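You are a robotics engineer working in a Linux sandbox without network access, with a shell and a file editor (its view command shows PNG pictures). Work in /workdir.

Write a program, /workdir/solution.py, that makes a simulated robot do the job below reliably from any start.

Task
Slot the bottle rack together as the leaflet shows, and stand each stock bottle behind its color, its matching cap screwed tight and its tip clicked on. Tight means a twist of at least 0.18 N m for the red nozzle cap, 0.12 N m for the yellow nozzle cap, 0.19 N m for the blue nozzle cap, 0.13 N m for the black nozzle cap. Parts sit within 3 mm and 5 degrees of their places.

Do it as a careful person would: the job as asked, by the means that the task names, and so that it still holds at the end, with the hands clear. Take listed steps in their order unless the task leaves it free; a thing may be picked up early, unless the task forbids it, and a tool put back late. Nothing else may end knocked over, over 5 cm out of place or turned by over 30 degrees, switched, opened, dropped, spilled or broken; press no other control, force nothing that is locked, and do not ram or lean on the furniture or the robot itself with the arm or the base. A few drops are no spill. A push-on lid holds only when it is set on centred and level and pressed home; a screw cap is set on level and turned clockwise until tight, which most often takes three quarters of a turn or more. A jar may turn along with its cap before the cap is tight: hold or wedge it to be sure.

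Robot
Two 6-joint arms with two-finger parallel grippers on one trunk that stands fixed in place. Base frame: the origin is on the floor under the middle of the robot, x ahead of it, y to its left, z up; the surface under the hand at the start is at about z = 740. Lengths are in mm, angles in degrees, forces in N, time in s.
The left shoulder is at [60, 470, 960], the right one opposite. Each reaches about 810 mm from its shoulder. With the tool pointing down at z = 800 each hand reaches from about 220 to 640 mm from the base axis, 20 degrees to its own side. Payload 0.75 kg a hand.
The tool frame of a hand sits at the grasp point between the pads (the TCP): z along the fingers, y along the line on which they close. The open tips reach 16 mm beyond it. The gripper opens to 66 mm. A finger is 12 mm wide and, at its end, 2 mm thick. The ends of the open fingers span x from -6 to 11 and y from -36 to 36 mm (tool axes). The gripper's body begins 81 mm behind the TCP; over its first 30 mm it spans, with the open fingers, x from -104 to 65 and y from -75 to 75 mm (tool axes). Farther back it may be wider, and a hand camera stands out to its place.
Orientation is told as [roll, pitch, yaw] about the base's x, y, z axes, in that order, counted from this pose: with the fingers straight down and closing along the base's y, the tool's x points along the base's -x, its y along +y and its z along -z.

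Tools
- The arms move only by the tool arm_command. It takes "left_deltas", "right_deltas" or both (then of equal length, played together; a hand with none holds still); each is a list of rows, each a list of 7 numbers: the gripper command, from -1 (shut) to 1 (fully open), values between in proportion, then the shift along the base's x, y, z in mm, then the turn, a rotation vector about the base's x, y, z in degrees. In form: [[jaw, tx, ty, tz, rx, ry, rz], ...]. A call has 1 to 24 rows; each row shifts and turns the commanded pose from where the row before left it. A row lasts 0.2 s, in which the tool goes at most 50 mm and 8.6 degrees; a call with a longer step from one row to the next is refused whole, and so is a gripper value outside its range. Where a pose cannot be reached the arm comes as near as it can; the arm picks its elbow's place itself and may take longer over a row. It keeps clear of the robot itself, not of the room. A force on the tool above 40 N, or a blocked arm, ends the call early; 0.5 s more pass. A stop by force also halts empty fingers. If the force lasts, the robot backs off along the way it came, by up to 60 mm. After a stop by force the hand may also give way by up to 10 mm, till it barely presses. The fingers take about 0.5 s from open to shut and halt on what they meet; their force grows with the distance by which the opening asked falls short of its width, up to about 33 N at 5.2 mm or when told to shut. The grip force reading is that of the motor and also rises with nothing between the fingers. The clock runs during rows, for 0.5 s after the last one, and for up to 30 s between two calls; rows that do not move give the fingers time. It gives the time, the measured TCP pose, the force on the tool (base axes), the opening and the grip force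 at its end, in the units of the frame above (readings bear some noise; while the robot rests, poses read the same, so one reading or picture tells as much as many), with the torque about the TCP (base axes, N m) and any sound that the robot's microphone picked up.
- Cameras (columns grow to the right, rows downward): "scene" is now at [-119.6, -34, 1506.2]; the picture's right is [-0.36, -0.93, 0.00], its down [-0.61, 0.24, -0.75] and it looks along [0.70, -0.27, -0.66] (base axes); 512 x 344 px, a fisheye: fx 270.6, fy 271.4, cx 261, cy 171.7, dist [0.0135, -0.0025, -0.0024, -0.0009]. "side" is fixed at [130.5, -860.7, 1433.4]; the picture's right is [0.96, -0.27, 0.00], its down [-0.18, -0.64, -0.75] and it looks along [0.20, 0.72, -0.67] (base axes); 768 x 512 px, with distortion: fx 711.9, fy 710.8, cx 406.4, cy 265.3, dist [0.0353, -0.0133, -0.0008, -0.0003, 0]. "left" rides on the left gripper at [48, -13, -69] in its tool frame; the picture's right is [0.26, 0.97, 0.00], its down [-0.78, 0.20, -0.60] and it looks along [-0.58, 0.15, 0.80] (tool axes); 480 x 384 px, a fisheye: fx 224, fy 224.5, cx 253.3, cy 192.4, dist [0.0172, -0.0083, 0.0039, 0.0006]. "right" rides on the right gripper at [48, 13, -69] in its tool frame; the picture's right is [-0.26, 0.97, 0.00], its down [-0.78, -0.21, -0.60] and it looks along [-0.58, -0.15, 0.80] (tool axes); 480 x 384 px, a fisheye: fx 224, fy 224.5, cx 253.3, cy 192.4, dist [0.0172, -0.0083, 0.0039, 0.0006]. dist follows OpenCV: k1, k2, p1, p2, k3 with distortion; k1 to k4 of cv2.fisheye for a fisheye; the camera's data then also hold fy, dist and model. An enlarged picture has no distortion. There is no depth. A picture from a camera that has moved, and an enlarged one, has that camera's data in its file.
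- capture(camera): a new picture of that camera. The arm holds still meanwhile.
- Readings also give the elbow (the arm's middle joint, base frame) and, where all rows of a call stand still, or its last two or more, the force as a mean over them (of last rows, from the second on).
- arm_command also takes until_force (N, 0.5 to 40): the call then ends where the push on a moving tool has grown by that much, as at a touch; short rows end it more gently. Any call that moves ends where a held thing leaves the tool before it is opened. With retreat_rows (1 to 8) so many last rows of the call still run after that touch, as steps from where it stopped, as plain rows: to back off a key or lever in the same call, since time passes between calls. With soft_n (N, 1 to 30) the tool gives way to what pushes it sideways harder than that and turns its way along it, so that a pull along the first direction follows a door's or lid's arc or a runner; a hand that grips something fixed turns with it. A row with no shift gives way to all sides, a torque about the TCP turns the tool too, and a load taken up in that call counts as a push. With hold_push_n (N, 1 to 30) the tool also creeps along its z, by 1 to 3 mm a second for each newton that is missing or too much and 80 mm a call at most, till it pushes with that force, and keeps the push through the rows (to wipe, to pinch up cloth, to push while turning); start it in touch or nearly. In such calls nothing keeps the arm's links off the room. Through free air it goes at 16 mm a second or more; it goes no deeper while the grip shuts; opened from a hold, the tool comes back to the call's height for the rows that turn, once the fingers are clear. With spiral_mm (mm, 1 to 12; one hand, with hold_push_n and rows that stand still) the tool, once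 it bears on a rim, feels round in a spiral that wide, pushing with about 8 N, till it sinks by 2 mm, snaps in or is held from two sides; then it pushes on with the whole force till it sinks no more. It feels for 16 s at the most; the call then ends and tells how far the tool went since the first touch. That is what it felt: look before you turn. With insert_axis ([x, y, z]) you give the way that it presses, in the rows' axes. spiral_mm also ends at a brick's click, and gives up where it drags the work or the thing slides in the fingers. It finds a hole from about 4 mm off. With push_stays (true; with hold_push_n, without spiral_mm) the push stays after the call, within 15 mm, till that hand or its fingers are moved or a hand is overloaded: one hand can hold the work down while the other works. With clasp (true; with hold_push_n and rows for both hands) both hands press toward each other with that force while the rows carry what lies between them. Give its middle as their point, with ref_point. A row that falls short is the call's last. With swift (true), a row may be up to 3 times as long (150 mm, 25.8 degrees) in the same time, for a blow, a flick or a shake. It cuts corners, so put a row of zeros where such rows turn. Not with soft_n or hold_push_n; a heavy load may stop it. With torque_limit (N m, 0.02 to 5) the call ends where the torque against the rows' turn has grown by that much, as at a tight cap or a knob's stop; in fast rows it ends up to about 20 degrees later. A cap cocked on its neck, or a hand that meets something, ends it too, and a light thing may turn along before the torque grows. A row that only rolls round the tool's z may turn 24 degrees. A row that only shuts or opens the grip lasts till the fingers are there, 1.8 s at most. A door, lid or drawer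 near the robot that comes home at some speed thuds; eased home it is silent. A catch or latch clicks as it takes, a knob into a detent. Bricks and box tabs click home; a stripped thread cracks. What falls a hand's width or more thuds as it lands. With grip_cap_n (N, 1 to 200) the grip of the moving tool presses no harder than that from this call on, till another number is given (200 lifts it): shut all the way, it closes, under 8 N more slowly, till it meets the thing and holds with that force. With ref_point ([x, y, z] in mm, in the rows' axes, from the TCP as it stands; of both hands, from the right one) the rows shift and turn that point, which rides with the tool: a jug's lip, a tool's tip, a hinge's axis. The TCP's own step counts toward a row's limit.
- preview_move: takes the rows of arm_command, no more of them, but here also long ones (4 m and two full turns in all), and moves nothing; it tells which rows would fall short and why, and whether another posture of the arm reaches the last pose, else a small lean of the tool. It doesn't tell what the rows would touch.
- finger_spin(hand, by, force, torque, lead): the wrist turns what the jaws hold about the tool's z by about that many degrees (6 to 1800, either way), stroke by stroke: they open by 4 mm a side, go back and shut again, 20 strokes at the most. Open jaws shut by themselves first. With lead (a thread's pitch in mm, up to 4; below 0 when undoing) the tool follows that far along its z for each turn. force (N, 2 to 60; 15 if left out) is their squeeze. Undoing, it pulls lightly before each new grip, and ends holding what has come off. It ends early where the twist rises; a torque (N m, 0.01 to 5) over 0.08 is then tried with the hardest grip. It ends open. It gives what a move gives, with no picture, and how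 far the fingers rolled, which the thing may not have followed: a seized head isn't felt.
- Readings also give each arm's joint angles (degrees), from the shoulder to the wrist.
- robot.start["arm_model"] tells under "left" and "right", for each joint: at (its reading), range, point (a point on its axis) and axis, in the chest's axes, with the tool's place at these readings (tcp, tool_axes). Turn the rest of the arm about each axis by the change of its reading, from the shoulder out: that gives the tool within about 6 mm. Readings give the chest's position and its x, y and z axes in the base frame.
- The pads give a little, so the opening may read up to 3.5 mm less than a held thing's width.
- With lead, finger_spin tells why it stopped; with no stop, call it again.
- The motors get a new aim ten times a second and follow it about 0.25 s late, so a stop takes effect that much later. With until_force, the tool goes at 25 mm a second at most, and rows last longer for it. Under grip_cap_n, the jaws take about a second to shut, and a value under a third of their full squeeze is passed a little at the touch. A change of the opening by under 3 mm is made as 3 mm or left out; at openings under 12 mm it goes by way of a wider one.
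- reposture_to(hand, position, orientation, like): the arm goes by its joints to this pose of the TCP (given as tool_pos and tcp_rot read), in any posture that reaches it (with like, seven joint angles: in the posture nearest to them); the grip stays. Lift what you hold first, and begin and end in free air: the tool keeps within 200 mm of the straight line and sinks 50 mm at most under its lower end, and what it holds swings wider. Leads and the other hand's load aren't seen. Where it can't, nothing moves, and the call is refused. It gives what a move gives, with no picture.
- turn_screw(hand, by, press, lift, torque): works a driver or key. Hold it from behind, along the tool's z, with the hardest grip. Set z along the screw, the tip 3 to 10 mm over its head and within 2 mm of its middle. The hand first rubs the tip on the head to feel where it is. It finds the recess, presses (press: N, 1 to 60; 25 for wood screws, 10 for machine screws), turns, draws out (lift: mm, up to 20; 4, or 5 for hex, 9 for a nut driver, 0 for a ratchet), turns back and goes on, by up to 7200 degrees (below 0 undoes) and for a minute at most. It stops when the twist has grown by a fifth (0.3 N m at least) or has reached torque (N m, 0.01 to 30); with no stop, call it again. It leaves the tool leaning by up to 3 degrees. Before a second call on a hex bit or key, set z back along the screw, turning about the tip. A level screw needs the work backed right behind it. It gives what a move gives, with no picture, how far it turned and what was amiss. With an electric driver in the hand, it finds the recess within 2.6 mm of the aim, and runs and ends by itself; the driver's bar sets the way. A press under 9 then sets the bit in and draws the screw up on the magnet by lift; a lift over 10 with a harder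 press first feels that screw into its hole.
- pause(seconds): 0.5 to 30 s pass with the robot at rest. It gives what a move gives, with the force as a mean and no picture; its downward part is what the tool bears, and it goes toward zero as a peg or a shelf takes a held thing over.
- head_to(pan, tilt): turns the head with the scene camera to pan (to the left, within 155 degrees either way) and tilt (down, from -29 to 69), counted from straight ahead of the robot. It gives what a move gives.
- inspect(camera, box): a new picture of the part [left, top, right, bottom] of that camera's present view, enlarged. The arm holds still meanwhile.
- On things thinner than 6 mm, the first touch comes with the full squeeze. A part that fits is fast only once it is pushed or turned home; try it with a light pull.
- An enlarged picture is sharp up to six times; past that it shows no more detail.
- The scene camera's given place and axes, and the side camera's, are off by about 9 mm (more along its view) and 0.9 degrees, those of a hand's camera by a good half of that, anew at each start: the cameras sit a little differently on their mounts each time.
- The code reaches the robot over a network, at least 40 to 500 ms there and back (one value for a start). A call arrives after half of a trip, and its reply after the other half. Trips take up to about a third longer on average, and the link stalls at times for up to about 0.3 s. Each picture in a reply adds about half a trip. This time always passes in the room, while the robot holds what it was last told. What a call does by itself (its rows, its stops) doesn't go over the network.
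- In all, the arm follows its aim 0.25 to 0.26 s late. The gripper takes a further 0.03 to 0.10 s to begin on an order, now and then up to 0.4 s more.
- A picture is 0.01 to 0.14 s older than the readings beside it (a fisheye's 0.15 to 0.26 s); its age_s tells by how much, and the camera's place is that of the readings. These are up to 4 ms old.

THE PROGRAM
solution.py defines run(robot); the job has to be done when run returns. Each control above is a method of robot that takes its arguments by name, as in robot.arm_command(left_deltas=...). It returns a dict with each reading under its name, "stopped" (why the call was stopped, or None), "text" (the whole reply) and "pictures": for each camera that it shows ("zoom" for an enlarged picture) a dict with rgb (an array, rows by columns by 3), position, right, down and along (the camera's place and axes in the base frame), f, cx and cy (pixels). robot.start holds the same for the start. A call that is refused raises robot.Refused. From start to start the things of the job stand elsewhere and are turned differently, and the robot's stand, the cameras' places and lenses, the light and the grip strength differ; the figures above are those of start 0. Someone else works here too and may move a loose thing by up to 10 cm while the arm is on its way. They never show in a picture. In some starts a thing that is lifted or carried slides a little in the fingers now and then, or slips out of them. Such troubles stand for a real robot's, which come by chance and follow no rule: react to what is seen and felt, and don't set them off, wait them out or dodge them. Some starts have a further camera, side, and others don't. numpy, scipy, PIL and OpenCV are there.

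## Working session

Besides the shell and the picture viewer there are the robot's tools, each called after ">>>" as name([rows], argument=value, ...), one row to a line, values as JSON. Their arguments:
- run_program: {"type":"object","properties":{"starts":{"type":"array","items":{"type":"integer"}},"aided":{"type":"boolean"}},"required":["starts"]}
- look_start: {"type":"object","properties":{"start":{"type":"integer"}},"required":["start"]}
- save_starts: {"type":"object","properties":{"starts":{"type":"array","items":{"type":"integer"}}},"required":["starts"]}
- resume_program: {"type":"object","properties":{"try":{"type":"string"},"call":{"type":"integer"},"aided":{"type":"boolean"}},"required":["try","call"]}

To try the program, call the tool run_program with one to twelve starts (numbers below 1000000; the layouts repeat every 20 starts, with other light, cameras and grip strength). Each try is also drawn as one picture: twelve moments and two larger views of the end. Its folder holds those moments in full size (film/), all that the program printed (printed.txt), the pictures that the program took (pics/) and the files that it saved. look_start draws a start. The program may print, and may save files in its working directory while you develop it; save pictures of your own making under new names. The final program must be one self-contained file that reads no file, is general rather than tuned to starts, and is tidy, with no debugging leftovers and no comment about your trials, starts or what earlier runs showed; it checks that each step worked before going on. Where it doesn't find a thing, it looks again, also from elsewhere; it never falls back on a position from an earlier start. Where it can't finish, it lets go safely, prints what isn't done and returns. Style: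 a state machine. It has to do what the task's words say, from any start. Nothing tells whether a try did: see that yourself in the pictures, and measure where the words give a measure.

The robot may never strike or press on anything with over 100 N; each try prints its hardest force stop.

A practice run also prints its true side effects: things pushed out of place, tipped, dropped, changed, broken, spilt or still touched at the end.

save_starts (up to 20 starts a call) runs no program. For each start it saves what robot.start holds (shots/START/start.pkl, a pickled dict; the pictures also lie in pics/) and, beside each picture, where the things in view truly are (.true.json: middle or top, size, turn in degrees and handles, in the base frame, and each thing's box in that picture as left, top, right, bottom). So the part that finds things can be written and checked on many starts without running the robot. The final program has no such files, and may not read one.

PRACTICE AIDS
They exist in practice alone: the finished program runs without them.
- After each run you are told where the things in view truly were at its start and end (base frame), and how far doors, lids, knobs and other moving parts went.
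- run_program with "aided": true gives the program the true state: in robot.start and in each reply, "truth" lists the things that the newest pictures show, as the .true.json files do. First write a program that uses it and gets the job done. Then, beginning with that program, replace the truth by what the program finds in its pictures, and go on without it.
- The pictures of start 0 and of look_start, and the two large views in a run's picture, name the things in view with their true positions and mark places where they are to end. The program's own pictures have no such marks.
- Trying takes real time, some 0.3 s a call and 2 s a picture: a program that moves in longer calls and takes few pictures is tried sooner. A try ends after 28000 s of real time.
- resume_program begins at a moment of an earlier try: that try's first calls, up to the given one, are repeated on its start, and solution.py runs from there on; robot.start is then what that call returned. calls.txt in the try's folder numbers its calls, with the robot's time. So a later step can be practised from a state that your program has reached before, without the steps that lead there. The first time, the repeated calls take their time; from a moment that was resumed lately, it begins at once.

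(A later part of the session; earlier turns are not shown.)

>>> run_program(starts=[355,356,357,358,359,360,361,362,370,372,383,384])

```text
start 355: the program ran to its end; ended at 1564 s after 1004 calls; force stops 0; side effects: none; picture: runs/055_start355/film.png
truly, at the start (base frame, mm): bottle rack base middle [339.0, 203.0, 771.0], turned 144.0 degrees; labeled front rail middle [360.0, 586.0, 773.0], turned 5.0 degrees; slotted divider middle [291.0, 509.0, 774.0], turned -85.0 degrees; slotted divider middle [296.0, 454.0, 774.0], turned -85.0 degrees; slotted divider middle [302.0, 400.0, 774.0], turned -85.0 degrees; slotted divider middle [443.0, 498.0, 774.0], turned -85.0 degrees; slotted divider middle [448.0, 443.0, 774.0], turned -85.0 degrees; red stock bottle middle [514.0, -123.0, 801.0], turned -94.0 degrees; yellow stock bottle middle [429.0, -117.0, 801.0], turned -94.0 degrees; blue stock bottle middle [526.0, -228.0, 801.0], turned -81.0 degrees; black stock bottle middle [422.0, -217.0, 801.0], turned -94.0 degrees; red nozzle cap middle [333.0, -131.0, 765.0], turned -94.0 degrees; red nozzle tip middle [245.0, -245.0, 757.0], turned -94.0 degrees; yellow nozzle cap middle [325.0, -250.0, 765.0], turned -94.0 degrees; yellow nozzle tip middle [249.0, -185.0, 757.0], turned -94.0 degrees; blue nozzle cap middle [337.0, -71.0, 765.0], turned -94.0 degrees
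truly, at the end (base frame, mm): bottle rack base middle [372.0, 119.0, 771.0], turned 173.0 degrees; labeled front rail middle [375.0, 148.0, 777.0], turned 173.0 degrees; slotted divider middle [315.0, 126.0, 775.0], turned 173.0 degrees; slotted divider middle [372.0, 119.0, 775.0], turned 173.0 degrees; slotted divider middle [429.0, 112.0, 775.0], turned 173.0 degrees; slotted divider middle [259.0, 133.0, 775.0], turned 173.0 degrees; slotted divider middle [485.0, 105.0, 775.0], turned 173.0 degrees; red stock bottle middle [457.0, 109.0, 805.0], turned -47.0 degrees; yellow stock bottle middle [401.0, 117.0, 805.0], turned -130.0 degrees; blue stock bottle middle [343.0, 122.0, 805.0], turned -106.0 degrees; black stock bottle middle [287.0, 128.0, 805.0], turned -42.0 degrees; red nozzle cap middle [457.0, 109.0, 864.0], turned 150.0 degrees; red nozzle tip middle [457.0, 109.0, 875.0], turned 125.0 degrees; yellow nozzle cap middle [401.0, 117.0, 864.0], turned -153.0 degrees; yellow nozzle tip middle [401.0, 117.0, 875.0], turned 125.0 degrees; blue nozzle cap middle [343.0, 122.0, 864.0], turned 54.0 degrees
The rack is together and filled.

start 356: the program ran to its end; ended at 1693 s after 1140 calls; force stops 0; side effects: none; picture: runs/055_start356/film.png
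truly, at the start (base frame, mm): bottle rack base middle [425.0, 158.0, 771.0], turned -141.0 degrees; labeled front rail middle [421.0, 511.0, 773.0], turned 0.0 degrees; slotted divider middle [345.0, 441.0, 774.0], turned -90.0 degrees; slotted divider middle [345.0, 386.0, 774.0], turned -90.0 degrees; slotted divider middle [345.0, 331.0, 774.0], turned -90.0 degrees; slotted divider middle [495.0, 415.0, 774.0], turned -90.0 degrees; slotted divider middle [495.0, 360.0, 774.0], turned -90.0 degrees; red stock bottle middle [564.0, -109.0, 801.0], turned -85.0 degrees; yellow stock bottle middle [480.0, -116.0, 801.0], turned -85.0 degrees; blue stock bottle middle [587.0, -193.0, 801.0], turned -146.0 degrees; black stock bottle middle [487.0, -215.0, 801.0], turned -85.0 degrees; red nozzle cap middle [386.0, -143.0, 765.0], turned -85.0 degrees; red nozzle tip middle [331.0, -244.0, 754.0], turned 40.0 degrees; yellow nozzle cap middle [400.0, -253.0, 765.0], turned -169.0 degrees; yellow nozzle tip middle [311.0, -209.0, 757.0], turned -85.0 degrees; blue nozzle cap middle [373.0, -71.0, 765.0], turned -61.0 degrees
truly, at the end (base frame, mm): bottle rack base middle [376.0, 117.0, 771.0], turned 173.0 degrees; labeled front rail middle [380.0, 146.0, 777.0], turned 173.0 degrees; slotted divider middle [319.0, 125.0, 775.0], turned 173.0 degrees; slotted divider middle [376.0, 117.0, 775.0], turned 173.0 degrees; slotted divider middle [432.0, 110.0, 775.0], turned 173.0 degrees; slotted divider middle [263.0, 132.0, 775.0], turned 173.0 degrees; slotted divider middle [489.0, 103.0, 775.0], turned 173.0 degrees; red stock bottle middle [461.0, 107.0, 805.0], turned 125.0 degrees; yellow stock bottle middle [403.0, 113.0, 805.0], turned -129.0 degrees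; blue stock bottle middle [347.0, 122.0, 805.0], turned 58.0 degrees; black stock bottle middle [290.0, 128.0, 805.0], turned 105.0 degrees; red nozzle cap middle [461.0, 107.0, 864.0], turned -62.0 degrees; red nozzle tip middle [461.0, 107.0, 875.0], turned -82.0 degrees; yellow nozzle cap middle [403.0, 113.0, 864.0], turned 133.0 degrees; yellow nozzle tip middle [403.0, 113.0, 875.0], turned 130.0 degrees; blue nozzle cap middle [347.0, 122.0, 864.0], turned 70.0 degrees
Trouble: the divider's notch does not catch the wall
The rack is together and filled.

start 357: the program ran to its end; ended at 1533 s after 1111 calls; force stops 0; side effects: none; picture: runs/055_start357/film.png
truly, at the start (base frame, mm): bottle rack base middle [450.0, 40.0, 771.0], turned 83.0 degrees; labeled front rail middle [491.0, 428.0, 773.0], turned 1.0 degrees; slotted divider middle [418.0, 356.0, 774.0], turned -89.0 degrees; slotted divider middle [419.0, 301.0, 774.0], turned -89.0 degrees; slotted divider middle [420.0, 246.0, 774.0], turned -89.0 degrees; slotted divider middle [568.0, 335.0, 774.0], turned -89.0 degrees; slotted divider middle [570.0, 280.0, 774.0], turned -89.0 degrees; red stock bottle middle [613.0, -257.0, 801.0], turned -91.0 degrees; yellow stock bottle middle [528.0, -255.0, 801.0], turned -91.0 degrees; blue stock bottle middle [611.0, -357.0, 801.0], turned -91.0 degrees; black stock bottle middle [526.0, -355.0, 801.0], turned -91.0 degrees; red nozzle cap middle [431.0, -261.0, 765.0], turned 174.0 degrees; red nozzle tip middle [350.0, -391.0, 757.0], turned -91.0 degrees; yellow nozzle cap middle [430.0, -393.0, 765.0], turned -91.0 degrees; yellow nozzle tip middle [351.0, -331.0, 757.0], turned -91.0 degrees; blue nozzle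 cap middle [434.0, -213.0, 765.0], turned -91.0 degrees
truly, at the end (base frame, mm): bottle rack base middle [408.0, 46.0, 771.0], turned -143.0 degrees; labeled front rail middle [390.0, 69.0, 777.0], turned -143.0 degrees; slotted divider middle [362.0, 12.0, 775.0], turned -143.0 degrees; slotted divider middle [453.0, 81.0, 775.0], turned -143.0 degrees; slotted divider middle [498.0, 116.0, 775.0], turned -143.0 degrees; slotted divider middle [317.0, -23.0, 775.0], turned -143.0 degrees; slotted divider middle [407.0, 46.0, 775.0], turned -143.0 degrees; red stock bottle middle [476.0, 99.0, 805.0], turned 30.0 degrees; yellow stock bottle middle [429.0, 65.0, 805.0], turned 17.0 degrees; blue stock bottle middle [386.0, 29.0, 805.0], turned -166.0 degrees; black stock bottle middle [340.0, -4.0, 805.0], turned -178.0 degrees; red nozzle cap middle [476.0, 99.0, 864.0], turned 10.0 degrees; red nozzle tip middle [476.0, 99.0, 875.0], turned 169.0 degrees; yellow nozzle cap middle [429.0, 65.0, 864.0], turned -162.0 degrees; yellow nozzle tip middle [429.0, 65.0, 875.0], turned 159.0 degrees; blue nozzle cap middle [386.0, 29.0, 864.0], turned 33.0 degrees
The rack is together and filled.

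start 358: the program ran to its end; ended at 1922 s after 1083 calls; force stops 0; side effects: none; picture: runs/055_start358/film.png
truly, at the start (base frame, mm): bottle rack base middle [470.0, 64.0, 771.0], turned 82.0 degrees; labeled front rail middle [451.0, 461.0, 773.0], turned 2.0 degrees; slotted divider middle [378.0, 389.0, 774.0], turned -88.0 degrees; slotted divider middle [380.0, 334.0, 774.0], turned -88.0 degrees; slotted divider middle [382.0, 279.0, 774.0], turned -88.0 degrees; slotted divider middle [529.0, 369.0, 774.0], turned -88.0 degrees; slotted divider middle [531.0, 314.0, 774.0], turned -88.0 degrees; red stock bottle middle [559.0, -209.0, 801.0], turned -84.0 degrees; yellow stock bottle middle [474.0, -218.0, 801.0], turned -84.0 degrees; blue stock bottle middle [569.0, -309.0, 801.0], turned -84.0 degrees; black stock bottle middle [484.0, -317.0, 801.0], turned -84.0 degrees; red nozzle cap middle [382.0, -247.0, 765.0], turned -84.0 degrees; red nozzle tip middle [323.0, -384.0, 754.0], turned -135.0 degrees; yellow nozzle cap middle [393.0, -367.0, 765.0], turned -84.0 degrees; yellow nozzle tip middle [308.0, -315.0, 757.0], turned -84.0 degrees; blue nozzle cap middle [386.0, -192.0, 765.0], turned -54.0 degrees
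truly, at the end (base frame, mm): bottle rack base middle [373.0, 118.0, 771.0], turned 172.0 degrees; labeled front rail middle [377.0, 147.0, 777.0], turned 172.0 degrees; slotted divider middle [317.0, 126.0, 775.0], turned 172.0 degrees; slotted divider middle [373.0, 118.0, 775.0], turned 172.0 degrees; slotted divider middle [486.0, 103.0, 775.0], turned 172.0 degrees; slotted divider middle [260.0, 134.0, 775.0], turned 172.0 degrees; slotted divider middle [429.0, 111.0, 775.0], turned 172.0 degrees; red stock bottle middle [458.0, 107.0, 805.0], turned -117.0 degrees; yellow stock bottle middle [401.0, 113.0, 805.0], turned -87.0 degrees; blue stock bottle middle [344.0, 122.0, 805.0], turned -95.0 degrees; black stock bottle middle [289.0, 129.0, 805.0], turned 1.0 degrees; red nozzle cap middle [458.0, 107.0, 864.0], turned -134.0 degrees; red nozzle tip middle [458.0, 107.0, 875.0], turned -110.0 degrees; yellow nozzle cap middle [401.0, 113.0, 864.0], turned -54.0 degrees; yellow nozzle tip middle [401.0, 113.0, 875.0], turned 68.0 degrees; blue nozzle cap middle [344.0, 122.0, 864.0], turned -91.0 degrees
The rack is together and filled.

start 359: the program ran to its end; ended at 1640 s after 1142 calls; force stops 0; side effects: none; picture: runs/055_start359/film.png
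truly, at the start (base frame, mm): bottle rack base middle [478.0, 159.0, 771.0], turned -73.0 degrees; labeled front rail middle [428.0, 566.0, 773.0], turned 5.0 degrees; slotted divider middle [360.0, 489.0, 774.0], turned -85.0 degrees; slotted divider middle [365.0, 434.0, 774.0], turned -85.0 degrees; slotted divider middle [370.0, 379.0, 774.0], turned -85.0 degrees; slotted divider middle [511.0, 478.0, 774.0], turned -85.0 degrees; slotted divider middle [517.0, 423.0, 774.0], turned -85.0 degrees; red stock bottle middle [543.0, -166.0, 801.0], turned -91.0 degrees; yellow stock bottle middle [458.0, -164.0, 801.0], turned -91.0 degrees; blue stock bottle middle [541.0, -266.0, 801.0], turned -91.0 degrees; black stock bottle middle [456.0, -264.0, 801.0], turned -91.0 degrees; red nozzle cap middle [368.0, -165.0, 765.0], turned 59.0 degrees; red nozzle tip middle [281.0, -301.0, 757.0], turned -91.0 degrees; yellow nozzle cap middle [361.0, -302.0, 765.0], turned -91.0 degrees; yellow nozzle tip middle [291.0, -235.0, 754.0], turned 87.0 degrees; blue nozzle cap middle [374.0, -106.0, 765.0], turned 33.0 degrees
truly, at the end (base frame, mm): bottle rack base middle [379.0, 109.0, 771.0], turned 172.0 degrees; labeled front rail middle [383.0, 138.0, 777.0], turned 172.0 degrees; slotted divider middle [323.0, 117.0, 775.0], turned 172.0 degrees; slotted divider middle [380.0, 110.0, 775.0], turned 172.0 degrees; slotted divider middle [492.0, 94.0, 775.0], turned 172.0 degrees; slotted divider middle [266.0, 125.0, 775.0], turned 172.0 degrees; slotted divider middle [436.0, 102.0, 775.0], turned 172.0 degrees; red stock bottle middle [464.0, 98.0, 805.0], turned 70.0 degrees; yellow stock bottle middle [409.0, 105.0, 805.0], turned 45.0 degrees; blue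 stock bottle middle [352.0, 114.0, 805.0], turned 58.0 degrees; black stock bottle middle [295.0, 121.0, 805.0], turned -28.0 degrees; red nozzle cap middle [464.0, 98.0, 864.0], turned -4.0 degrees; red nozzle tip middle [464.0, 98.0, 875.0], turned 64.0 degrees; yellow nozzle cap middle [409.0, 105.0, 864.0], turned -60.0 degrees; yellow nozzle tip middle [409.0, 105.0, 875.0], turned -116.0 degrees; blue nozzle cap middle [352.0, 114.0, 864.0], turned -147.0 degrees
The rack is together and filled.

start 360: the program ran to its end; ended at 1496 s after 1046 calls; force stops 0; side effects: none; picture: runs/055_start360/film.png
truly, at the start (base frame, mm): bottle rack base middle [397.0, -34.0, 771.0], turned -54.0 degrees; labeled front rail middle [409.0, 375.0, 773.0], turned 1.0 degrees; slotted divider middle [336.0, 303.0, 774.0], turned -89.0 degrees; slotted divider middle [337.0, 248.0, 774.0], turned -89.0 degrees; slotted divider middle [338.0, 193.0, 774.0], turned -89.0 degrees; slotted divider middle [486.0, 282.0, 774.0], turned -89.0 degrees; slotted divider middle [488.0, 227.0, 774.0], turned -89.0 degrees; red stock bottle middle [500.0, -289.0, 801.0], turned -85.0 degrees; yellow stock bottle middle [415.0, -297.0, 801.0], turned -85.0 degrees; blue stock bottle middle [509.0, -388.0, 801.0], turned -85.0 degrees; black stock bottle middle [422.0, -387.0, 801.0], turned 175.0 degrees; red nozzle cap middle [322.0, -325.0, 765.0], turned -85.0 degrees; red nozzle tip middle [254.0, -452.0, 757.0], turned -85.0 degrees; yellow nozzle cap middle [333.0, -445.0, 765.0], turned -85.0 degrees; yellow nozzle tip middle [248.0, -392.0, 757.0], turned -85.0 degrees; blue nozzle cap middle [317.0, -265.0, 765.0], turned -85.0 degrees
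truly, at the end (base frame, mm): bottle rack base middle [364.0, 86.0, 771.0], turned -180.0 degrees; labeled front rail middle [364.0, 115.0, 777.0], turned -180.0 degrees; slotted divider middle [307.0, 87.0, 775.0], turned 180.0 degrees; slotted divider middle [364.0, 87.0, 775.0], turned -180.0 degrees; slotted divider middle [421.0, 87.0, 775.0], turned -180.0 degrees; slotted divider middle [250.0, 87.0, 775.0], turned -180.0 degrees; slotted divider middle [478.0, 87.0, 775.0], turned -180.0 degrees; red stock bottle middle [449.0, 87.0, 805.0], turned -45.0 degrees; yellow stock bottle middle [393.0, 85.0, 805.0], turned -23.0 degrees; blue stock bottle middle [335.0, 85.0, 805.0], turned 180.0 degrees; black stock bottle middle [278.0, 86.0, 805.0], turned 116.0 degrees; red nozzle cap middle [449.0, 87.0, 864.0], turned -141.0 degrees; red nozzle tip middle [449.0, 87.0, 875.0], turned -144.0 degrees; yellow nozzle cap middle [393.0, 85.0, 864.0], turned -35.0 degrees; yellow nozzle tip middle [393.0, 85.0, 875.0], turned 78.0 degrees; blue nozzle cap middle [335.0, 85.0, 864.0], turned -142.0 degrees
The rack is together and filled.

start 361: the program ran to its end; ended at 1486 s after 948 calls; force stops 0; side effects: none; picture: runs/055_start361/film.png
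truly, at the start (base frame, mm): bottle rack base middle [468.0, 47.0, 771.0], turned 89.0 degrees; labeled front rail middle [453.0, 477.0, 773.0], turned -11.0 degrees; slotted divider middle [367.0, 422.0, 774.0], turned -101.0 degrees; slotted divider middle [357.0, 368.0, 774.0], turned -101.0 degrees; slotted divider middle [346.0, 313.0, 774.0], turned -101.0 degrees; slotted divider middle [509.0, 369.0, 774.0], turned -101.0 degrees; slotted divider middle [499.0, 315.0, 774.0], turned -101.0 degrees; red stock bottle middle [565.0, -193.0, 801.0], turned -86.0 degrees; yellow stock bottle middle [481.0, -199.0, 801.0], turned -86.0 degrees; blue stock bottle middle [572.0, -293.0, 801.0], turned -86.0 degrees; black stock bottle middle [477.0, -307.0, 801.0], turned -119.0 degrees; red nozzle cap middle [394.0, -219.0, 765.0], turned -69.0 degrees; red nozzle tip middle [316.0, -351.0, 757.0], turned -86.0 degrees; yellow nozzle cap middle [396.0, -345.0, 765.0], turned -86.0 degrees; yellow nozzle tip middle [312.0, -291.0, 757.0], turned -86.0 degrees; blue nozzle cap middle [383.0, -166.0, 765.0], turned -86.0 degrees
truly, at the end (base frame, mm): bottle rack base middle [368.0, 118.0, 771.0], turned 172.0 degrees; labeled front rail middle [372.0, 147.0, 777.0], turned 172.0 degrees; slotted divider middle [311.0, 126.0, 775.0], turned 172.0 degrees; slotted divider middle [368.0, 118.0, 775.0], turned 172.0 degrees; slotted divider middle [424.0, 110.0, 775.0], turned 172.0 degrees; slotted divider middle [255.0, 134.0, 775.0], turned 172.0 degrees; slotted divider middle [481.0, 102.0, 775.0], turned 172.0 degrees; red stock bottle middle [453.0, 106.0, 805.0], turned -163.0 degrees; yellow stock bottle middle [397.0, 114.0, 805.0], turned -95.0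 degrees; blue stock bottle middle [340.0, 124.0, 805.0], turned -147.0 degrees; black stock bottle middle [282.0, 128.0, 805.0], turned -55.0 degrees; red nozzle cap middle [453.0, 106.0, 864.0], turned -63.0 degrees; red nozzle tip middle [453.0, 106.0, 875.0], turned 160.0 degrees; yellow nozzle cap middle [397.0, 114.0, 864.0], turned -53.0 degrees; yellow nozzle tip middle [397.0, 114.0, 875.0], turned 145.0 degrees; blue nozzle cap middle [340.0, 124.0, 864.0], turned -76.0 degrees
The rack is together and filled.

start 362: the program ran to its end; ended at 1688 s after 1140 calls; force stops 0; side effects: none; picture: runs/055_start362/film.png
truly, at the start (base frame, mm): bottle rack base middle [442.0, 158.0, 771.0], turned -20.0 degrees; labeled front rail middle [498.0, 564.0, 773.0], turned 5.0 degrees; slotted divider middle [429.0, 488.0, 774.0], turned -85.0 degrees; slotted divider middle [434.0, 433.0, 774.0], turned -85.0 degrees; slotted divider middle [439.0, 378.0, 774.0], turned -85.0 degrees; slotted divider middle [581.0, 476.0, 774.0], turned -85.0 degrees; slotted divider middle [586.0, 421.0, 774.0], turned -85.0 degrees; red stock bottle middle [599.0, -124.0, 801.0], turned -84.0 degrees; yellow stock bottle middle [514.0, -133.0, 801.0], turned -84.0 degrees; blue stock bottle middle [610.0, -223.0, 801.0], turned -84.0 degrees; black stock bottle middle [525.0, -232.0, 801.0], turned -84.0 degrees; red nozzle cap middle [422.0, -163.0, 765.0], turned -84.0 degrees; red nozzle tip middle [353.0, -306.0, 754.0], turned -78.0 degrees; yellow nozzle cap middle [435.0, -283.0, 765.0], turned -84.0 degrees; yellow nozzle tip middle [349.0, -232.0, 757.0], turned -84.0 degrees; blue nozzle cap middle [416.0, -104.0, 765.0], turned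 -84.0 degrees
truly, at the end (base frame, mm): bottle rack base middle [402.0, 147.0, 771.0], turned 150.0 degrees; labeled front rail middle [417.0, 172.0, 777.0], turned 150.0 degrees; slotted divider middle [353.0, 176.0, 775.0], turned 150.0 degrees; slotted divider middle [452.0, 119.0, 775.0], turned 150.0 degrees; slotted divider middle [501.0, 90.0, 775.0], turned 150.0 degrees; slotted divider middle [304.0, 205.0, 775.0], turned 150.0 degrees; slotted divider middle [402.0, 148.0, 775.0], turned 150.0 degrees; red stock bottle middle [476.0, 105.0, 805.0], turned -164.0 degrees; yellow stock bottle middle [427.0, 132.0, 805.0], turned -105.0 degrees; blue stock bottle middle [378.0, 161.0, 805.0], turned -55.0 degrees; black stock bottle middle [329.0, 190.0, 805.0], turned -117.0 degrees; red nozzle cap middle [476.0, 105.0, 864.0], turned -79.0 degrees; red nozzle tip middle [476.0, 105.0, 875.0], turned -120.0 degrees; yellow nozzle cap middle [427.0, 132.0, 864.0], turned -73.0 degrees; yellow nozzle tip middle [427.0, 132.0, 875.0], turned 78.0 degrees; blue nozzle cap middle [378.0, 161.0, 864.0], turned -56.0 degrees
The rack is together and filled.

start 370: the program ran to its end; ended at 1851 s after 1147 calls; force stops 0; side effects: none; picture: runs/055_start370/film.png
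truly, at the start (base frame, mm): bottle rack base middle [439.0, 71.0, 771.0], turned 65.0 degrees; labeled front rail middle [430.0, 537.0, 773.0], turned 4.0 degrees; slotted divider middle [360.0, 462.0, 774.0], turned -86.0 degrees; slotted divider middle [364.0, 407.0, 774.0], turned -86.0 degrees; slotted divider middle [368.0, 352.0, 774.0], turned -86.0 degrees; slotted divider middle [512.0, 447.0, 774.0], turned -86.0 degrees; slotted divider middle [515.0, 392.0, 774.0], turned -86.0 degrees; red stock bottle middle [562.0, -184.0, 801.0], turned -84.0 degrees; yellow stock bottle middle [461.0, -202.0, 801.0], turned -58.0 degrees; blue stock bottle middle [572.0, -284.0, 801.0], turned -84.0 degrees; black stock bottle middle [487.0, -292.0, 801.0], turned -84.0 degrees; red nozzle cap middle [385.0, -222.0, 765.0], turned -84.0 degrees; red nozzle tip middle [317.0, -366.0, 754.0], turned -93.0 degrees; yellow nozzle cap middle [396.0, -341.0, 765.0], turned -84.0 degrees; yellow nozzle tip middle [319.0, -272.0, 754.0], turned 119.0 degrees; blue nozzle cap middle [362.0, -154.0, 765.0], turned -28.0 degrees
truly, at the end (base frame, mm): bottle rack base middle [371.0, 121.0, 771.0], turned 171.0 degrees; labeled front rail middle [375.0, 150.0, 777.0], turned 171.0 degrees; slotted divider middle [315.0, 130.0, 775.0], turned 171.0 degrees; slotted divider middle [371.0, 121.0, 775.0], turned 171.0 degrees; slotted divider middle [484.0, 104.0, 775.0], turned 171.0 degrees; slotted divider middle [258.0, 139.0, 775.0], turned 171.0 degrees; slotted divider middle [427.0, 113.0, 775.0], turned 171.0 degrees; red stock bottle middle [455.0, 109.0, 805.0], turned -123.0 degrees; yellow stock bottle middle [398.0, 118.0, 805.0], turned -67.0 degrees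; blue stock bottle middle [342.0, 127.0, 805.0], turned 73.0 degrees; black stock bottle middle [286.0, 135.0, 805.0], turned -41.0 degrees; red nozzle cap middle [455.0, 109.0, 864.0], turned -69.0 degrees; red nozzle tip middle [455.0, 109.0, 875.0], turned -114.0 degrees; yellow nozzle cap middle [398.0, 118.0, 864.0], turned -38.0 degrees; yellow nozzle tip middle [398.0, 118.0, 875.0], turned -46.0 degrees; blue nozzle cap middle [342.0, 127.0, 864.0], turned -76.0 degrees
Trouble: the divider's notch does not catch the wall
Trouble: the divider's notch does not catch the wall
The rack is together and filled.

start 372: the program ran to its end; ended at 1625 s after 1020 calls; force stops 0; side effects: none; picture: runs/055_start372/film.png
truly, at the start (base frame, mm): bottle rack base middle [456.0, 69.0, 771.0], turned -118.0 degrees; labeled front rail middle [436.0, 495.0, 773.0], turned 0.0 degrees; slotted divider middle [362.0, 425.0, 774.0], turned -90.0 degrees; slotted divider middle [362.0, 370.0, 774.0], turned -90.0 degrees; slotted divider middle [362.0, 315.0, 774.0], turned -90.0 degrees; slotted divider middle [512.0, 401.0, 774.0], turned -90.0 degrees; slotted divider middle [512.0, 346.0, 774.0], turned -90.0 degrees; red stock bottle middle [546.0, -178.0, 801.0], turned -90.0 degrees; yellow stock bottle middle [461.0, -178.0, 801.0], turned -90.0 degrees; blue stock bottle middle [547.0, -278.0, 801.0], turned -90.0 degrees; black stock bottle middle [443.0, -282.0, 801.0], turned 95.0 degrees; red nozzle cap middle [367.0, -198.0, 765.0], turned -90.0 degrees; red nozzle tip middle [287.0, -318.0, 757.0], turned -90.0 degrees; yellow nozzle cap middle [367.0, -318.0, 765.0], turned -90.0 degrees; yellow nozzle tip middle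 [287.0, -258.0, 757.0], turned -90.0 degrees; blue nozzle cap middle [375.0, -125.0, 765.0], turned -121.0 degrees
truly, at the end (base frame, mm): bottle rack base middle [372.0, 112.0, 771.0], turned 172.0 degrees; labeled front rail middle [376.0, 141.0, 777.0], turned 172.0 degrees; slotted divider middle [315.0, 120.0, 775.0], turned 172.0 degrees; slotted divider middle [372.0, 112.0, 775.0], turned 172.0 degrees; slotted divider middle [485.0, 96.0, 775.0], turned 172.0 degrees; slotted divider middle [259.0, 129.0, 775.0], turned 172.0 degrees; slotted divider middle [428.0, 104.0, 775.0], turned 172.0 degrees; red stock bottle middle [457.0, 100.0, 805.0], turned -135.0 degrees; yellow stock bottle middle [400.0, 108.0, 805.0], turned -97.0 degrees; blue stock bottle middle [344.0, 116.0, 805.0], turned -112.0 degrees; black stock bottle middle [286.0, 123.0, 805.0], turned 154.0 degrees; red nozzle cap middle [457.0, 100.0, 864.0], turned -74.0 degrees; red nozzle tip middle [457.0, 100.0, 875.0], turned 68.0 degrees; yellow nozzle cap middle [400.0, 108.0, 864.0], turned -67.0 degrees; yellow nozzle tip middle [400.0, 108.0, 875.0], turned 68.0 degrees; blue nozzle cap middle [344.0, 116.0, 864.0], turned -113.0 degrees
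The rack is together and filled.

start 383: the program ran to its end; ended at 1762 s after 1147 calls; force stops 0; side effects: none; picture: runs/055_start383/film.png
truly, at the start (base frame, mm): bottle rack base middle [333.0, 15.0, 771.0], turned -142.0 degrees; labeled front rail middle [381.0, 473.0, 773.0], turned -5.0 degrees; slotted divider middle [300.0, 410.0, 774.0], turned -95.0 degrees; slotted divider middle [295.0, 355.0, 774.0], turned -95.0 degrees; slotted divider middle [290.0, 300.0, 774.0], turned -95.0 degrees; slotted divider middle [447.0, 371.0, 774.0], turned -95.0 degrees; slotted divider middle [442.0, 316.0, 774.0], turned -95.0 degrees; red stock bottle middle [515.0, -280.0, 801.0], turned -95.0 degrees; yellow stock bottle middle [431.0, -272.0, 801.0], turned -95.0 degrees; blue stock bottle middle [506.0, -380.0, 801.0], turned -95.0 degrees; black stock bottle middle [421.0, -372.0, 801.0], turned -95.0 degrees; red nozzle cap middle [334.0, -283.0, 765.0], turned -95.0 degrees; red nozzle tip middle [242.0, -408.0, 754.0], turned -166.0 degrees; yellow nozzle cap middle [323.0, -403.0, 765.0], turned -95.0 degrees; yellow nozzle tip middle [249.0, -335.0, 757.0], turned -95.0 degrees; blue nozzle cap middle [340.0, -223.0, 765.0], turned -95.0 degrees
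truly, at the end (base frame, mm): bottle rack base middle [342.0, 8.0, 771.0], turned -152.0 degrees; labeled front rail middle [329.0, 34.0, 777.0], turned -152.0 degrees; slotted divider middle [242.0, -46.0, 775.0], turned -152.0 degrees; slotted divider middle [342.0, 9.0, 775.0], turned -152.0 degrees; slotted divider middle [393.0, 36.0, 775.0], turned -152.0 degrees; slotted divider middle [292.0, -18.0, 775.0], turned -152.0 degrees; slotted divider middle [443.0, 63.0, 775.0], turned -152.0 degrees; red stock bottle middle [416.0, 50.0, 805.0], turned 40.0 degrees; yellow stock bottle middle [369.0, 21.0, 805.0], turned 170.0 degrees; blue stock bottle middle [316.0, -6.0, 805.0], turned -178.0 degrees; black stock bottle middle [267.0, -31.0, 805.0], turned -178.0 degrees; red nozzle cap middle [416.0, 50.0, 864.0], turned -84.0 degrees; red nozzle tip middle [416.0, 50.0, 875.0], turned -39.0 degrees; yellow nozzle cap middle [369.0, 21.0, 864.0], turned -56.0 degrees; yellow nozzle tip middle [369.0, 21.0, 875.0], turned 79.0 degrees; blue nozzle cap middle [316.0, -6.0, 864.0], turned 72.0 degrees
The rack is together and filled.

start 384: the program ran to its end; ended at 1796 s after 1165 calls; force stops 0; side effects: none; picture: runs/055_start384/film.png
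truly, at the start (base frame, mm): bottle rack base middle [518.0, 90.0, 771.0], turned 152.0 degrees; labeled front rail middle [578.0, 542.0, 773.0], turned 3.0 degrees; slotted divider middle [507.0, 467.0, 774.0], turned -87.0 degrees; slotted divider middle [511.0, 412.0, 774.0], turned -87.0 degrees; slotted divider middle [514.0, 357.0, 774.0], turned -87.0 degrees; slotted divider middle [658.0, 451.0, 774.0], turned -87.0 degrees; slotted divider middle [662.0, 396.0, 774.0], turned -87.0 degrees; red stock bottle middle [668.0, -185.0, 801.0], turned -90.0 degrees; yellow stock bottle middle [583.0, -185.0, 801.0], turned -90.0 degrees; blue stock bottle middle [668.0, -285.0, 801.0], turned -90.0 degrees; black stock bottle middle [584.0, -269.0, 801.0], turned -130.0 degrees; red nozzle cap middle [488.0, -205.0, 765.0], turned -90.0 degrees; red nozzle tip middle [408.0, -325.0, 757.0], turned -90.0 degrees; yellow nozzle cap middle [495.0, -313.0, 765.0], turned 100.0 degrees; yellow nozzle tip middle [408.0, -265.0, 757.0], turned -90.0 degrees; blue nozzle cap middle [488.0, -145.0, 765.0], turned -90.0 degrees
truly, at the end (base frame, mm): bottle rack base middle [460.0, 91.0, 771.0], turned -134.0 degrees; labeled front rail middle [440.0, 111.0, 777.0], turned -134.0 degrees; slotted divider middle [420.0, 50.0, 775.0], turned -134.0 degrees; slotted divider middle [500.0, 133.0, 776.0], turned -134.0 degrees; slotted divider middle [539.0, 174.0, 775.0], turned -134.0 degrees; slotted divider middle [381.0, 9.0, 775.0], turned -134.0 degrees; slotted divider middle [460.0, 91.0, 775.0], turned -134.0 degrees; red stock bottle middle [520.0, 152.0, 805.0], turned 49.0 degrees; yellow stock bottle middle [481.0, 113.0, 805.0], turned 115.0 degrees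; blue stock bottle middle [441.0, 71.0, 805.0], turned 71.0 degrees; black stock bottle middle [402.0, 29.0, 805.0], turned 137.0 degrees; red nozzle cap middle [520.0, 152.0, 864.0], turned -88.0 degrees; red nozzle tip middle [520.0, 152.0, 875.0], turned -29.0 degrees; yellow nozzle cap middle [481.0, 113.0, 864.0], turned 37.0 degrees; yellow nozzle tip middle [481.0, 113.0, 875.0], turned 153.0 degrees; blue nozzle cap middle [441.0, 71.0, 864.0], turned -130.0 degrees
Trouble: the right arm can't get to [478. 117. 914.]
The rack is together and filled.
```

```bash
cd /workdir && cat tmp/v1.py | head -60; echo ------; cat tmp/v2.py; echo ------; cat tmp/v3.py; echo -----; cat tmp/v4.py; ls runs/055_start355
```

```text
import numpy as np
R={345:((406,141,150),(421,166),[(357,170),(455,113),(504,83),(308,199),(406,141)],[(480,98),(432,126),(380,155),(333,184)]),
346:((370,122,174),(373,151),[(313,128),(370,122),(484,110),(257,134),(427,116)],[(454,114),(399,117),(341,126),(285,131)]),
347:((369,118,172),(373,147),[(313,127),(370,119),(482,103),(256,135),(426,111)],[(455,107),(397,113),(340,124),(285,129)]),
348:((398,51,-141),(381,74),[(354,16),(443,87),(487,123),(309,-20),(398,51)],[(467,104),(421,70),(377,32),(332,-3)]),
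349:((375,125,173),(379,154),[(318,132),(375,125),(488,110),(262,140),(432,118)],[(461,115),(403,121),(347,129),(290,135)]),
350:((374,117,173),(377,145),[(317,124),(374,117),(487,102),(260,132),(430,110)],[(457,107),(401,113),(345,119),(289,128)]),
351:((360,89,-180),(360,118),[(303,89),(360,89),(418,90),(246,89),(474,90)],[(446,88),(388,90),(332,88),(274,90)]),
352:((366,122,172),(370,150),[(309,130),(366,122),(479,105),(253,139),(422,114)],[(451,109),(393,117),(337,127),(280,133)]),
353:((377,111,172),(381,140),[(320,119),(377,111),(434,104),(264,127),(490,96)],[(461,101),(407,107),(350,116),(292,123)]),
354:((369,119,172),(373,148),[(256,135),(369,119),(425,111),(312,127),(481,103)],[(453,108),(397,116),(339,123),(283,131)]),
363:((344,4,-153),(331,30),[(242,-47),(344,4),(395,30),(293,-21),(446,56)],[(419,43),(369,18),(317,-9),(269,-35)]),
364:((451,97,-133),(430,117),[(412,56),(490,140),(528,181),(373,14),(451,98)],[(510,161),(472,120),(433,77),(392,36)])}
for k,(b,r,D,B) in R.items():
    D=np.array(D)@[1,1j]; e=np.exp(1j*np.radians(b[2])); o=np.argsort(((D-D.mean())/e).real); D=D[o]
    e=(D*np.arange(-2,3)).sum(); e/=abs(e); c=(D.sum()+complex(*b[:2]))/6
    loc=lambda p:(complex(*p)-c)/e
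    print(k,'rail %.1f'%abs(loc(r)+28.5j),'div %.1f'%np.abs((D-c)/e-57*np.arange(-2,3)).max(),'bottles',[round(abs(loc(p)-x),1) for p,x in zip(B,(-85.5,-28.5,28.5,85.5))])
------
import cv2,glob,os,sys,numpy as np
rows=[]
for run in sorted(glob.glob(f'/workdir/runs/{sys.argv[1]}_*')):
    fs=sorted([f for f in glob.glob(run+'/pics/*_left.png')],key=lambda f:int(os.path.basename(f).split('_')[0]))
    im=cv2.imread(fs[-1])[20:340,60:420].copy(); cv2.putText(im,run[-3:],(5,20),0,0.7,(0,255,255),2); rows.append(im)
while len(rows)%4: rows.append(0*rows[0])
cv2.imwrite('/workdir/tmp/ends.png',np.vstack([np.hstack(rows[i:i+4]) for i in range(0,len(rows),4)]))
------
import cv2,glob,os,sys,numpy as np
rows=[]
for run in sorted(glob.glob(f'/workdir/runs/{sys.argv[1]}_*')):
    fs=sorted([f for f in glob.glob(run+'/pics/*_left.png')],key=lambda f:int(os.path.basename(f).split('_')[0]))
    for f in fs[::-1]:
        im=cv2.imread(f); c=im[110:165,225:275].astype(int)
        if ((c[...,0]-c[...,2])>50).mean()>0.45: break
    im=cv2.resize(im[60:200,180:320],None,fx=1.6,fy=1.6); cv2.putText(im,run[-3:]+' -%d'%(len(fs)-fs.index(f)),(5,20),0,0.6,(0,255,255),2); rows.append(im)
while len(rows)%6: rows.append(0*rows[0])
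cv2.imwrite('/workdir/tmp/ends.png',np.vstack([np.hstack(rows[i:i+6]) for i in range(0,len(rows),6)]))
-----
exec(open('/workdir/tmp/st.py').read())
run=sys.argv[1]; P=run_pictures(run); ks=[]
for c in map(int,sys.argv[2:]):
    ks+=[k for k in P if k<c][-3:]+[k for k in P if k>c][:1]
sheet([P[k][:-4]+'png' for k in ks],'/workdir/tmp/o.png',4,0.75,ks); print(ks)
calls.txt
film
film.png
pics
printed.txt
solution.py
```

```bash
cd /workdir && cat > tmp/v5.py <<'E'
import numpy as np
R={355:((372,119,173),(375,148),[(315,126),(372,119),(429,112),(259,133),(485,105)],[(457,109),(401,117),(343,122),(287,128)]),
356:((376,117,173),(380,146),[(319,125),(376,117),(432,110),(263,132),(489,103)],[(461,107),(403,113),(347,122),(290,128)]),
357:((408,46,-143),(390,69),[(362,12),(453,81),(498,116),(317,-23),(407,46)],[(476,99),(429,65),(386,29),(340,-4)]),
358:((373,118,172),(377,147),[(317,126),(373,118),(486,103),(260,134),(429,111)],[(458,107),(401,113),(344,122),(289,129)]),
359:((379,109,172),(383,138),[(323,117),(380,110),(492,94),(266,125),(436,102)],[(464,98),(409,105),(352,114),(295,121)]),
360:((364,86,-180),(364,115),[(307,87),(364,87),(421,87),(250,87),(478,87)],[(449,87),(393,85),(335,85),(278,86)]),
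361:((368,118,172),(372,147),[(311,126),(368,118),(424,110),(255,134),(481,102)],[(453,106),(397,114),(340,124),(282,128)]),
362:((402,147,150),(417,172),[(353,176),(452,119),(501,90),(304,205),(402,148)],[(476,105),(427,132),(378,161),(329,190)]),
370:((371,121,171),(375,150),[(315,130),(371,121),(484,104),(258,139),(427,113)],[(455,109),(398,118),(342,127),(286,135)]),
372:((372,112,172),(376,141),[(315,120),(372,112),(485,96),(259,129),(428,104)],[(457,100),(400,108),(344,116),(286,123)]),
383:((342,8,-152),(329,34),[(242,-46),(342,9),(393,36),(292,-18),(443,63)],[(416,50),(369,21),(316,-6),(267,-31)]),
384:((460,91,-134),(440,111),[(420,50),(500,133),(539,174),(381,9),(460,91)],[(520,152),(481,113),(441,71),(402,29)])}
for k,(b,r,D,B) in R.items():
    D=np.array(D)@[1,1j]; e=np.exp(1j*np.radians(b[2])); o=np.argsort(((D-D.mean())/e).real); D=D[o]
    e=(D*np.arange(-2,3)).sum(); e/=abs(e); c=(D.sum()+complex(*b[:2]))/6
    loc=lambda p:(complex(*p)-c)/e
    print(k,'rail %.1f'%abs(loc(r)+28.5j),'div %.1f'%np.abs((D-c)/e-57*np.arange(-2,3)).max(),'bottles',[round(float(abs(loc(p)-x)),1) for p,x in zip(B,(-85.5,-28.5,28.5,85.5))])
E
python tmp/v5.py; python tmp/v2.py 055; cp tmp/ends.png tmp/ends_black.png; python tmp/v3.py 055; cp tmp/ends.png tmp/ends_blue.png; cmp solution.py runs/055_start355/solution.py && cmp solution.py tmp/final_v3.py && echo same; ls runs/055_start355/film; grep -l -i -E "slip|drop|thud|crack|left the tool" runs/055_*/calls.txt runs/055_*/printed.txt
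```

```text
355 rail 0.9 div 0.4 bottles [0.5, 1.7, 0.9, 1.5]
356 rail 0.7 div 0.5 bottles [0.7, 1.3, 1.2, 1.1]
357 rail 0.2 div 0.6 bottles [0.9, 1.7, 1.1, 1.7]
358 rail 0.5 div 0.6 bottles [0.4, 1.5, 0.8, 1.1]
359 rail 0.3 div 0.8 bottles [0.1, 1.6, 1.1, 0.4]
360 rail 0.3 div 0.2 bottles [0.5, 1.9, 1.9, 1.0]
361 rail 0.8 div 0.4 bottles [0.5, 0.9, 2.0, 2.3]
362 rail 0.4 div 0.6 bottles [0.6, 1.2, 0.9, 0.8]
370 rail 0.6 div 0.5 bottles [0.9, 1.5, 1.6, 0.8]
372 rail 0.6 div 0.6 bottles [0.6, 0.1, 0.5, 1.9]
383 rail 0.3 div 0.6 bottles [1.7, 2.0, 1.7, 1.0]
384 rail 0.6 div 0.8 bottles [1.3, 1.7, 0.8, 1.3]
same
00_0s.png
01_73s.png
02_105s.png
03_163s.png
04_260s.png
05_399s.png
06_545s.png
07_749s.png
08_925s.png
09_1139s.png
10_1329s.png
11_1564s.png
```

View /workdir/tmp/ends_black.png

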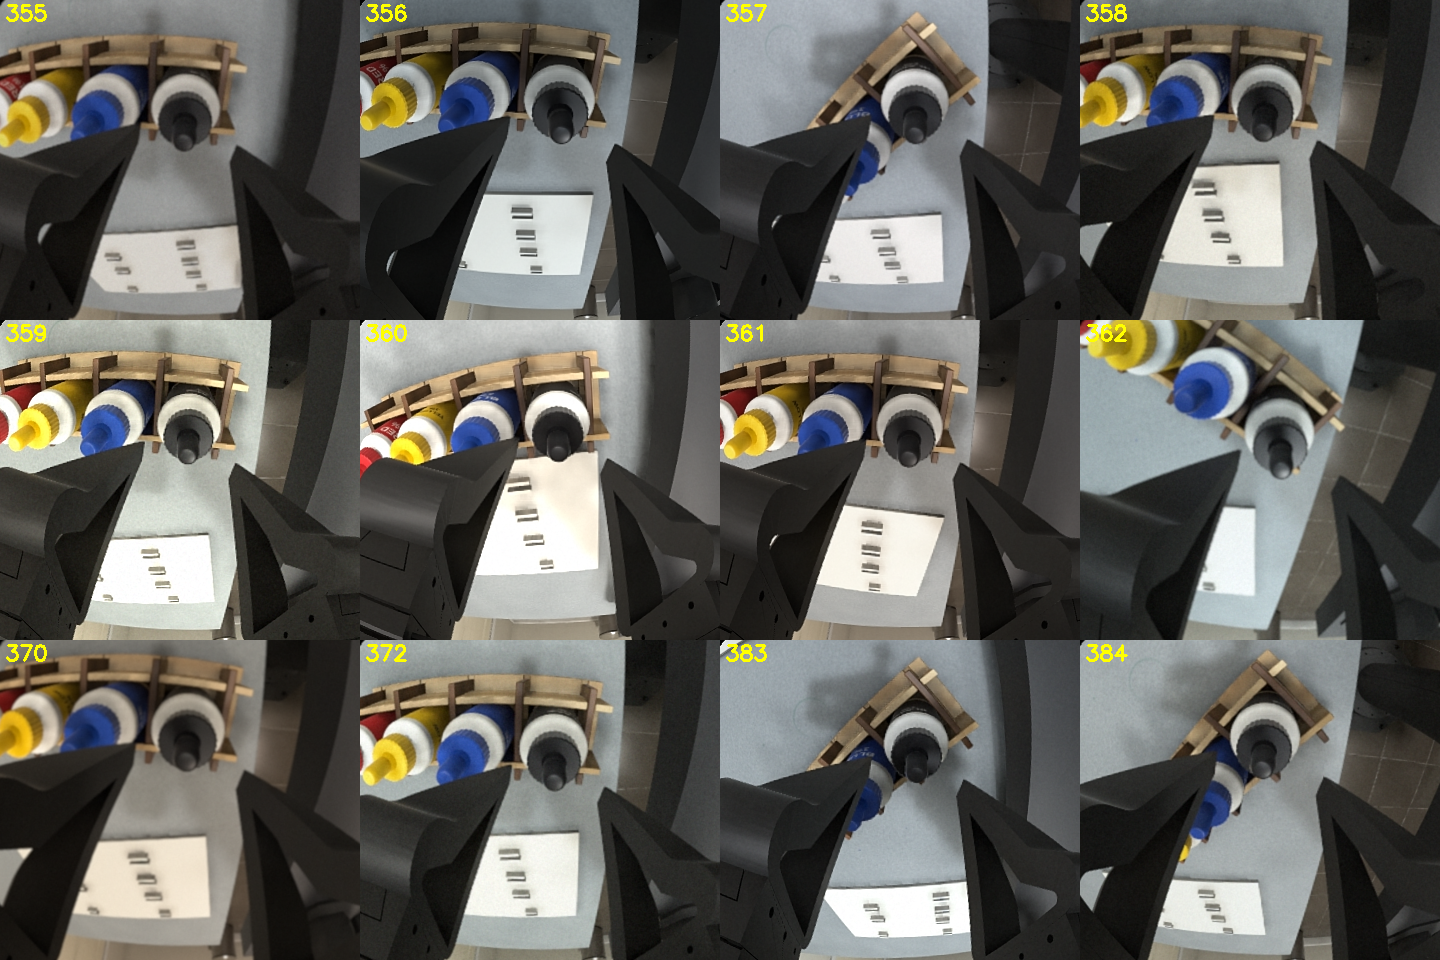

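View /workdir/tmp/ends_blue.png

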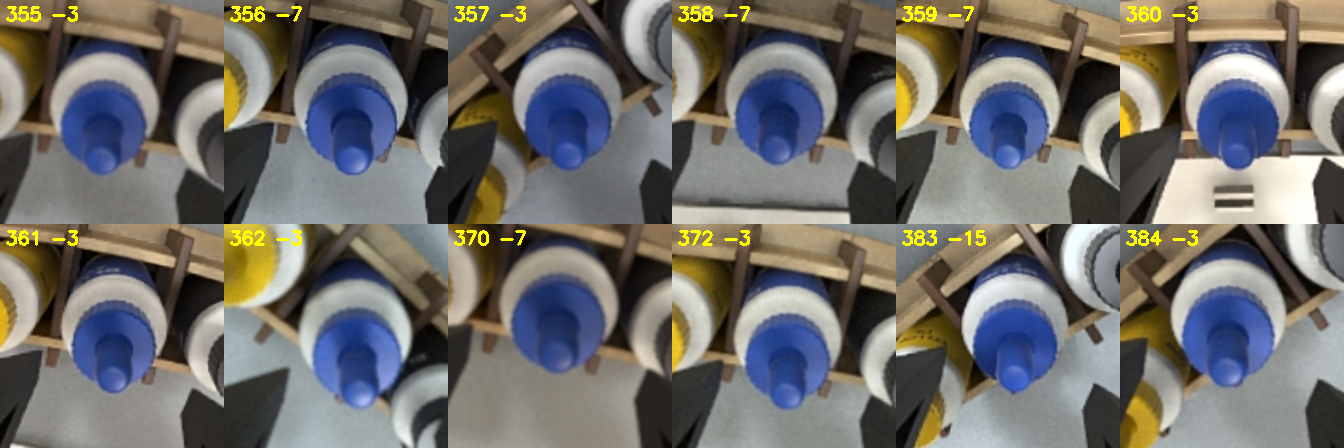

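```bash
cd /workdir && cat tmp/torq.py | head -40; head -5 runs/055_start355/calls.txt | cut -c1-250; grep -n -E "torque_limit" runs/055_start355/calls.txt | cut -c1-260 | head -12; for r in runs/055_*; do echo $r $(grep -c -i -E "snap|click" $r/calls.txt) $(grep -c -i -E "thud|crack" $r/calls.txt); done
```

```text
import glob,re,sys
for log in sorted(glob.glob(f'/workdir/runs/{sys.argv[1]}_*/log.txt')):
    out=[];L=open(log).read().split('\n'); col=None; fr=None; turns=[]
    def flush():
        if turns:
            t=[x[0] for x in turns]; h=[x[2] for x in turns]
            out.append(f"{col[:3]} n{len(t)} peak {max(t):.2f} base {sorted(t)[len(t)//4]:.2f} need+{turns[-1][1]:.2f}")
    for l in L:
        m=re.search(r'STATE SCREW screw the (\w+)',l)
        if m: flush(); col=m[1]; turns=[]
        m=re.search(r'  turn (\S+) (\S+) (\S+) (\S+) (\S+) (\S+)',l)
        if m: turns.append((float(m[3]),float(m[4]),float(m[5])))
    flush(); print(log.split('/')[-2][-3:],' | '.join(out))
1 2.8 s reposture_to
2 6.1 s reposture_to
3 7.6 s head_to
4 7.8 s capture
5 8.1 s inspect
runs/055_start355 0 0
runs/055_start356 0 0
runs/055_start357 0 0
runs/055_start358 0 0
runs/055_start359 0 0
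runs/055_start360 0 0
runs/055_start361 0 0
runs/055_start362 0 0
runs/055_start370 0 0
runs/055_start372 0 0
runs/055_start383 0 0
runs/055_start384 0 0
```

View /workdir/runs/055_start384/film.png

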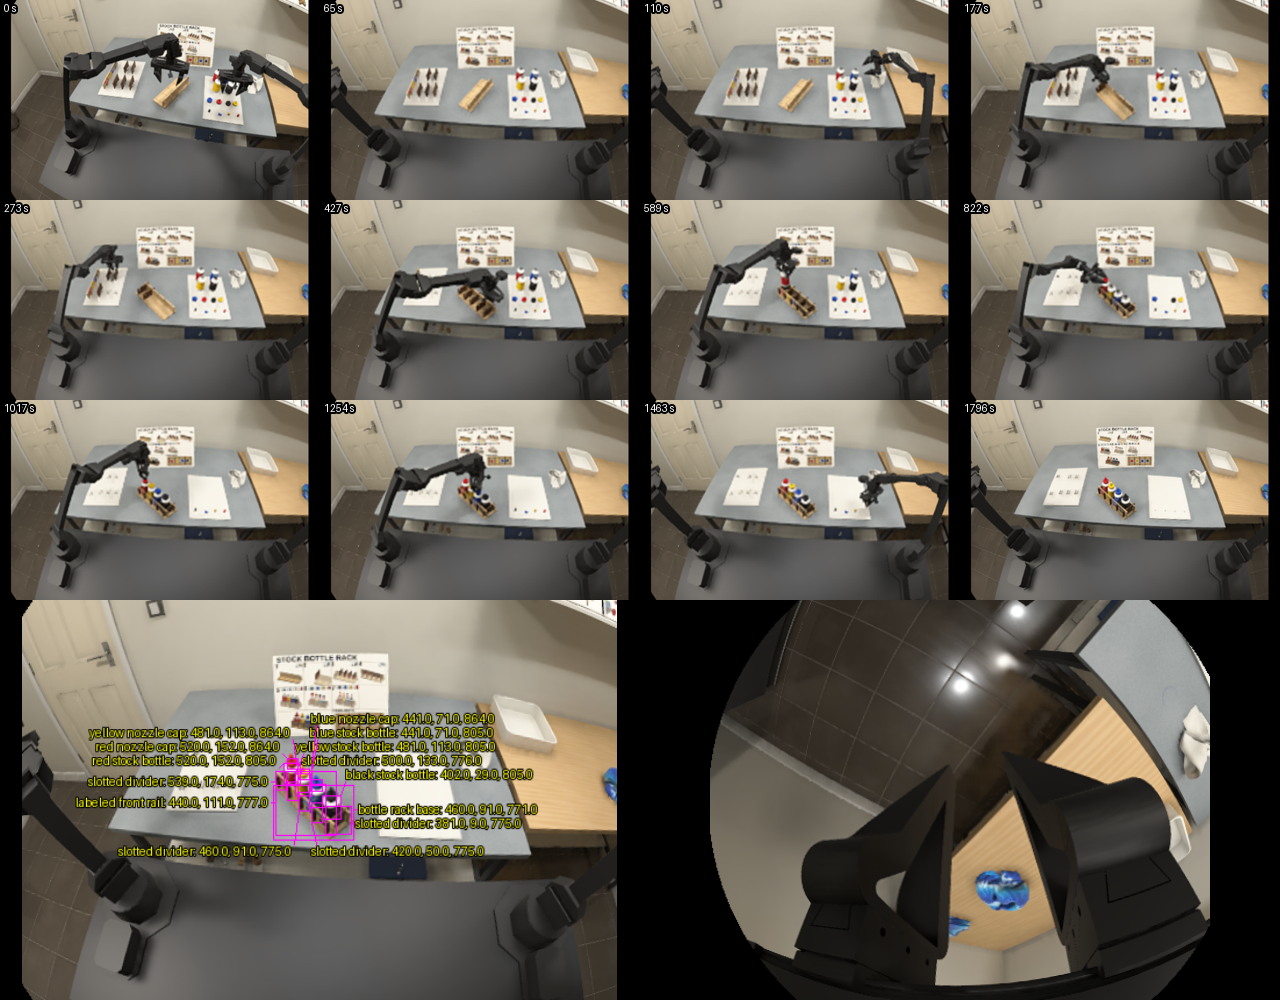

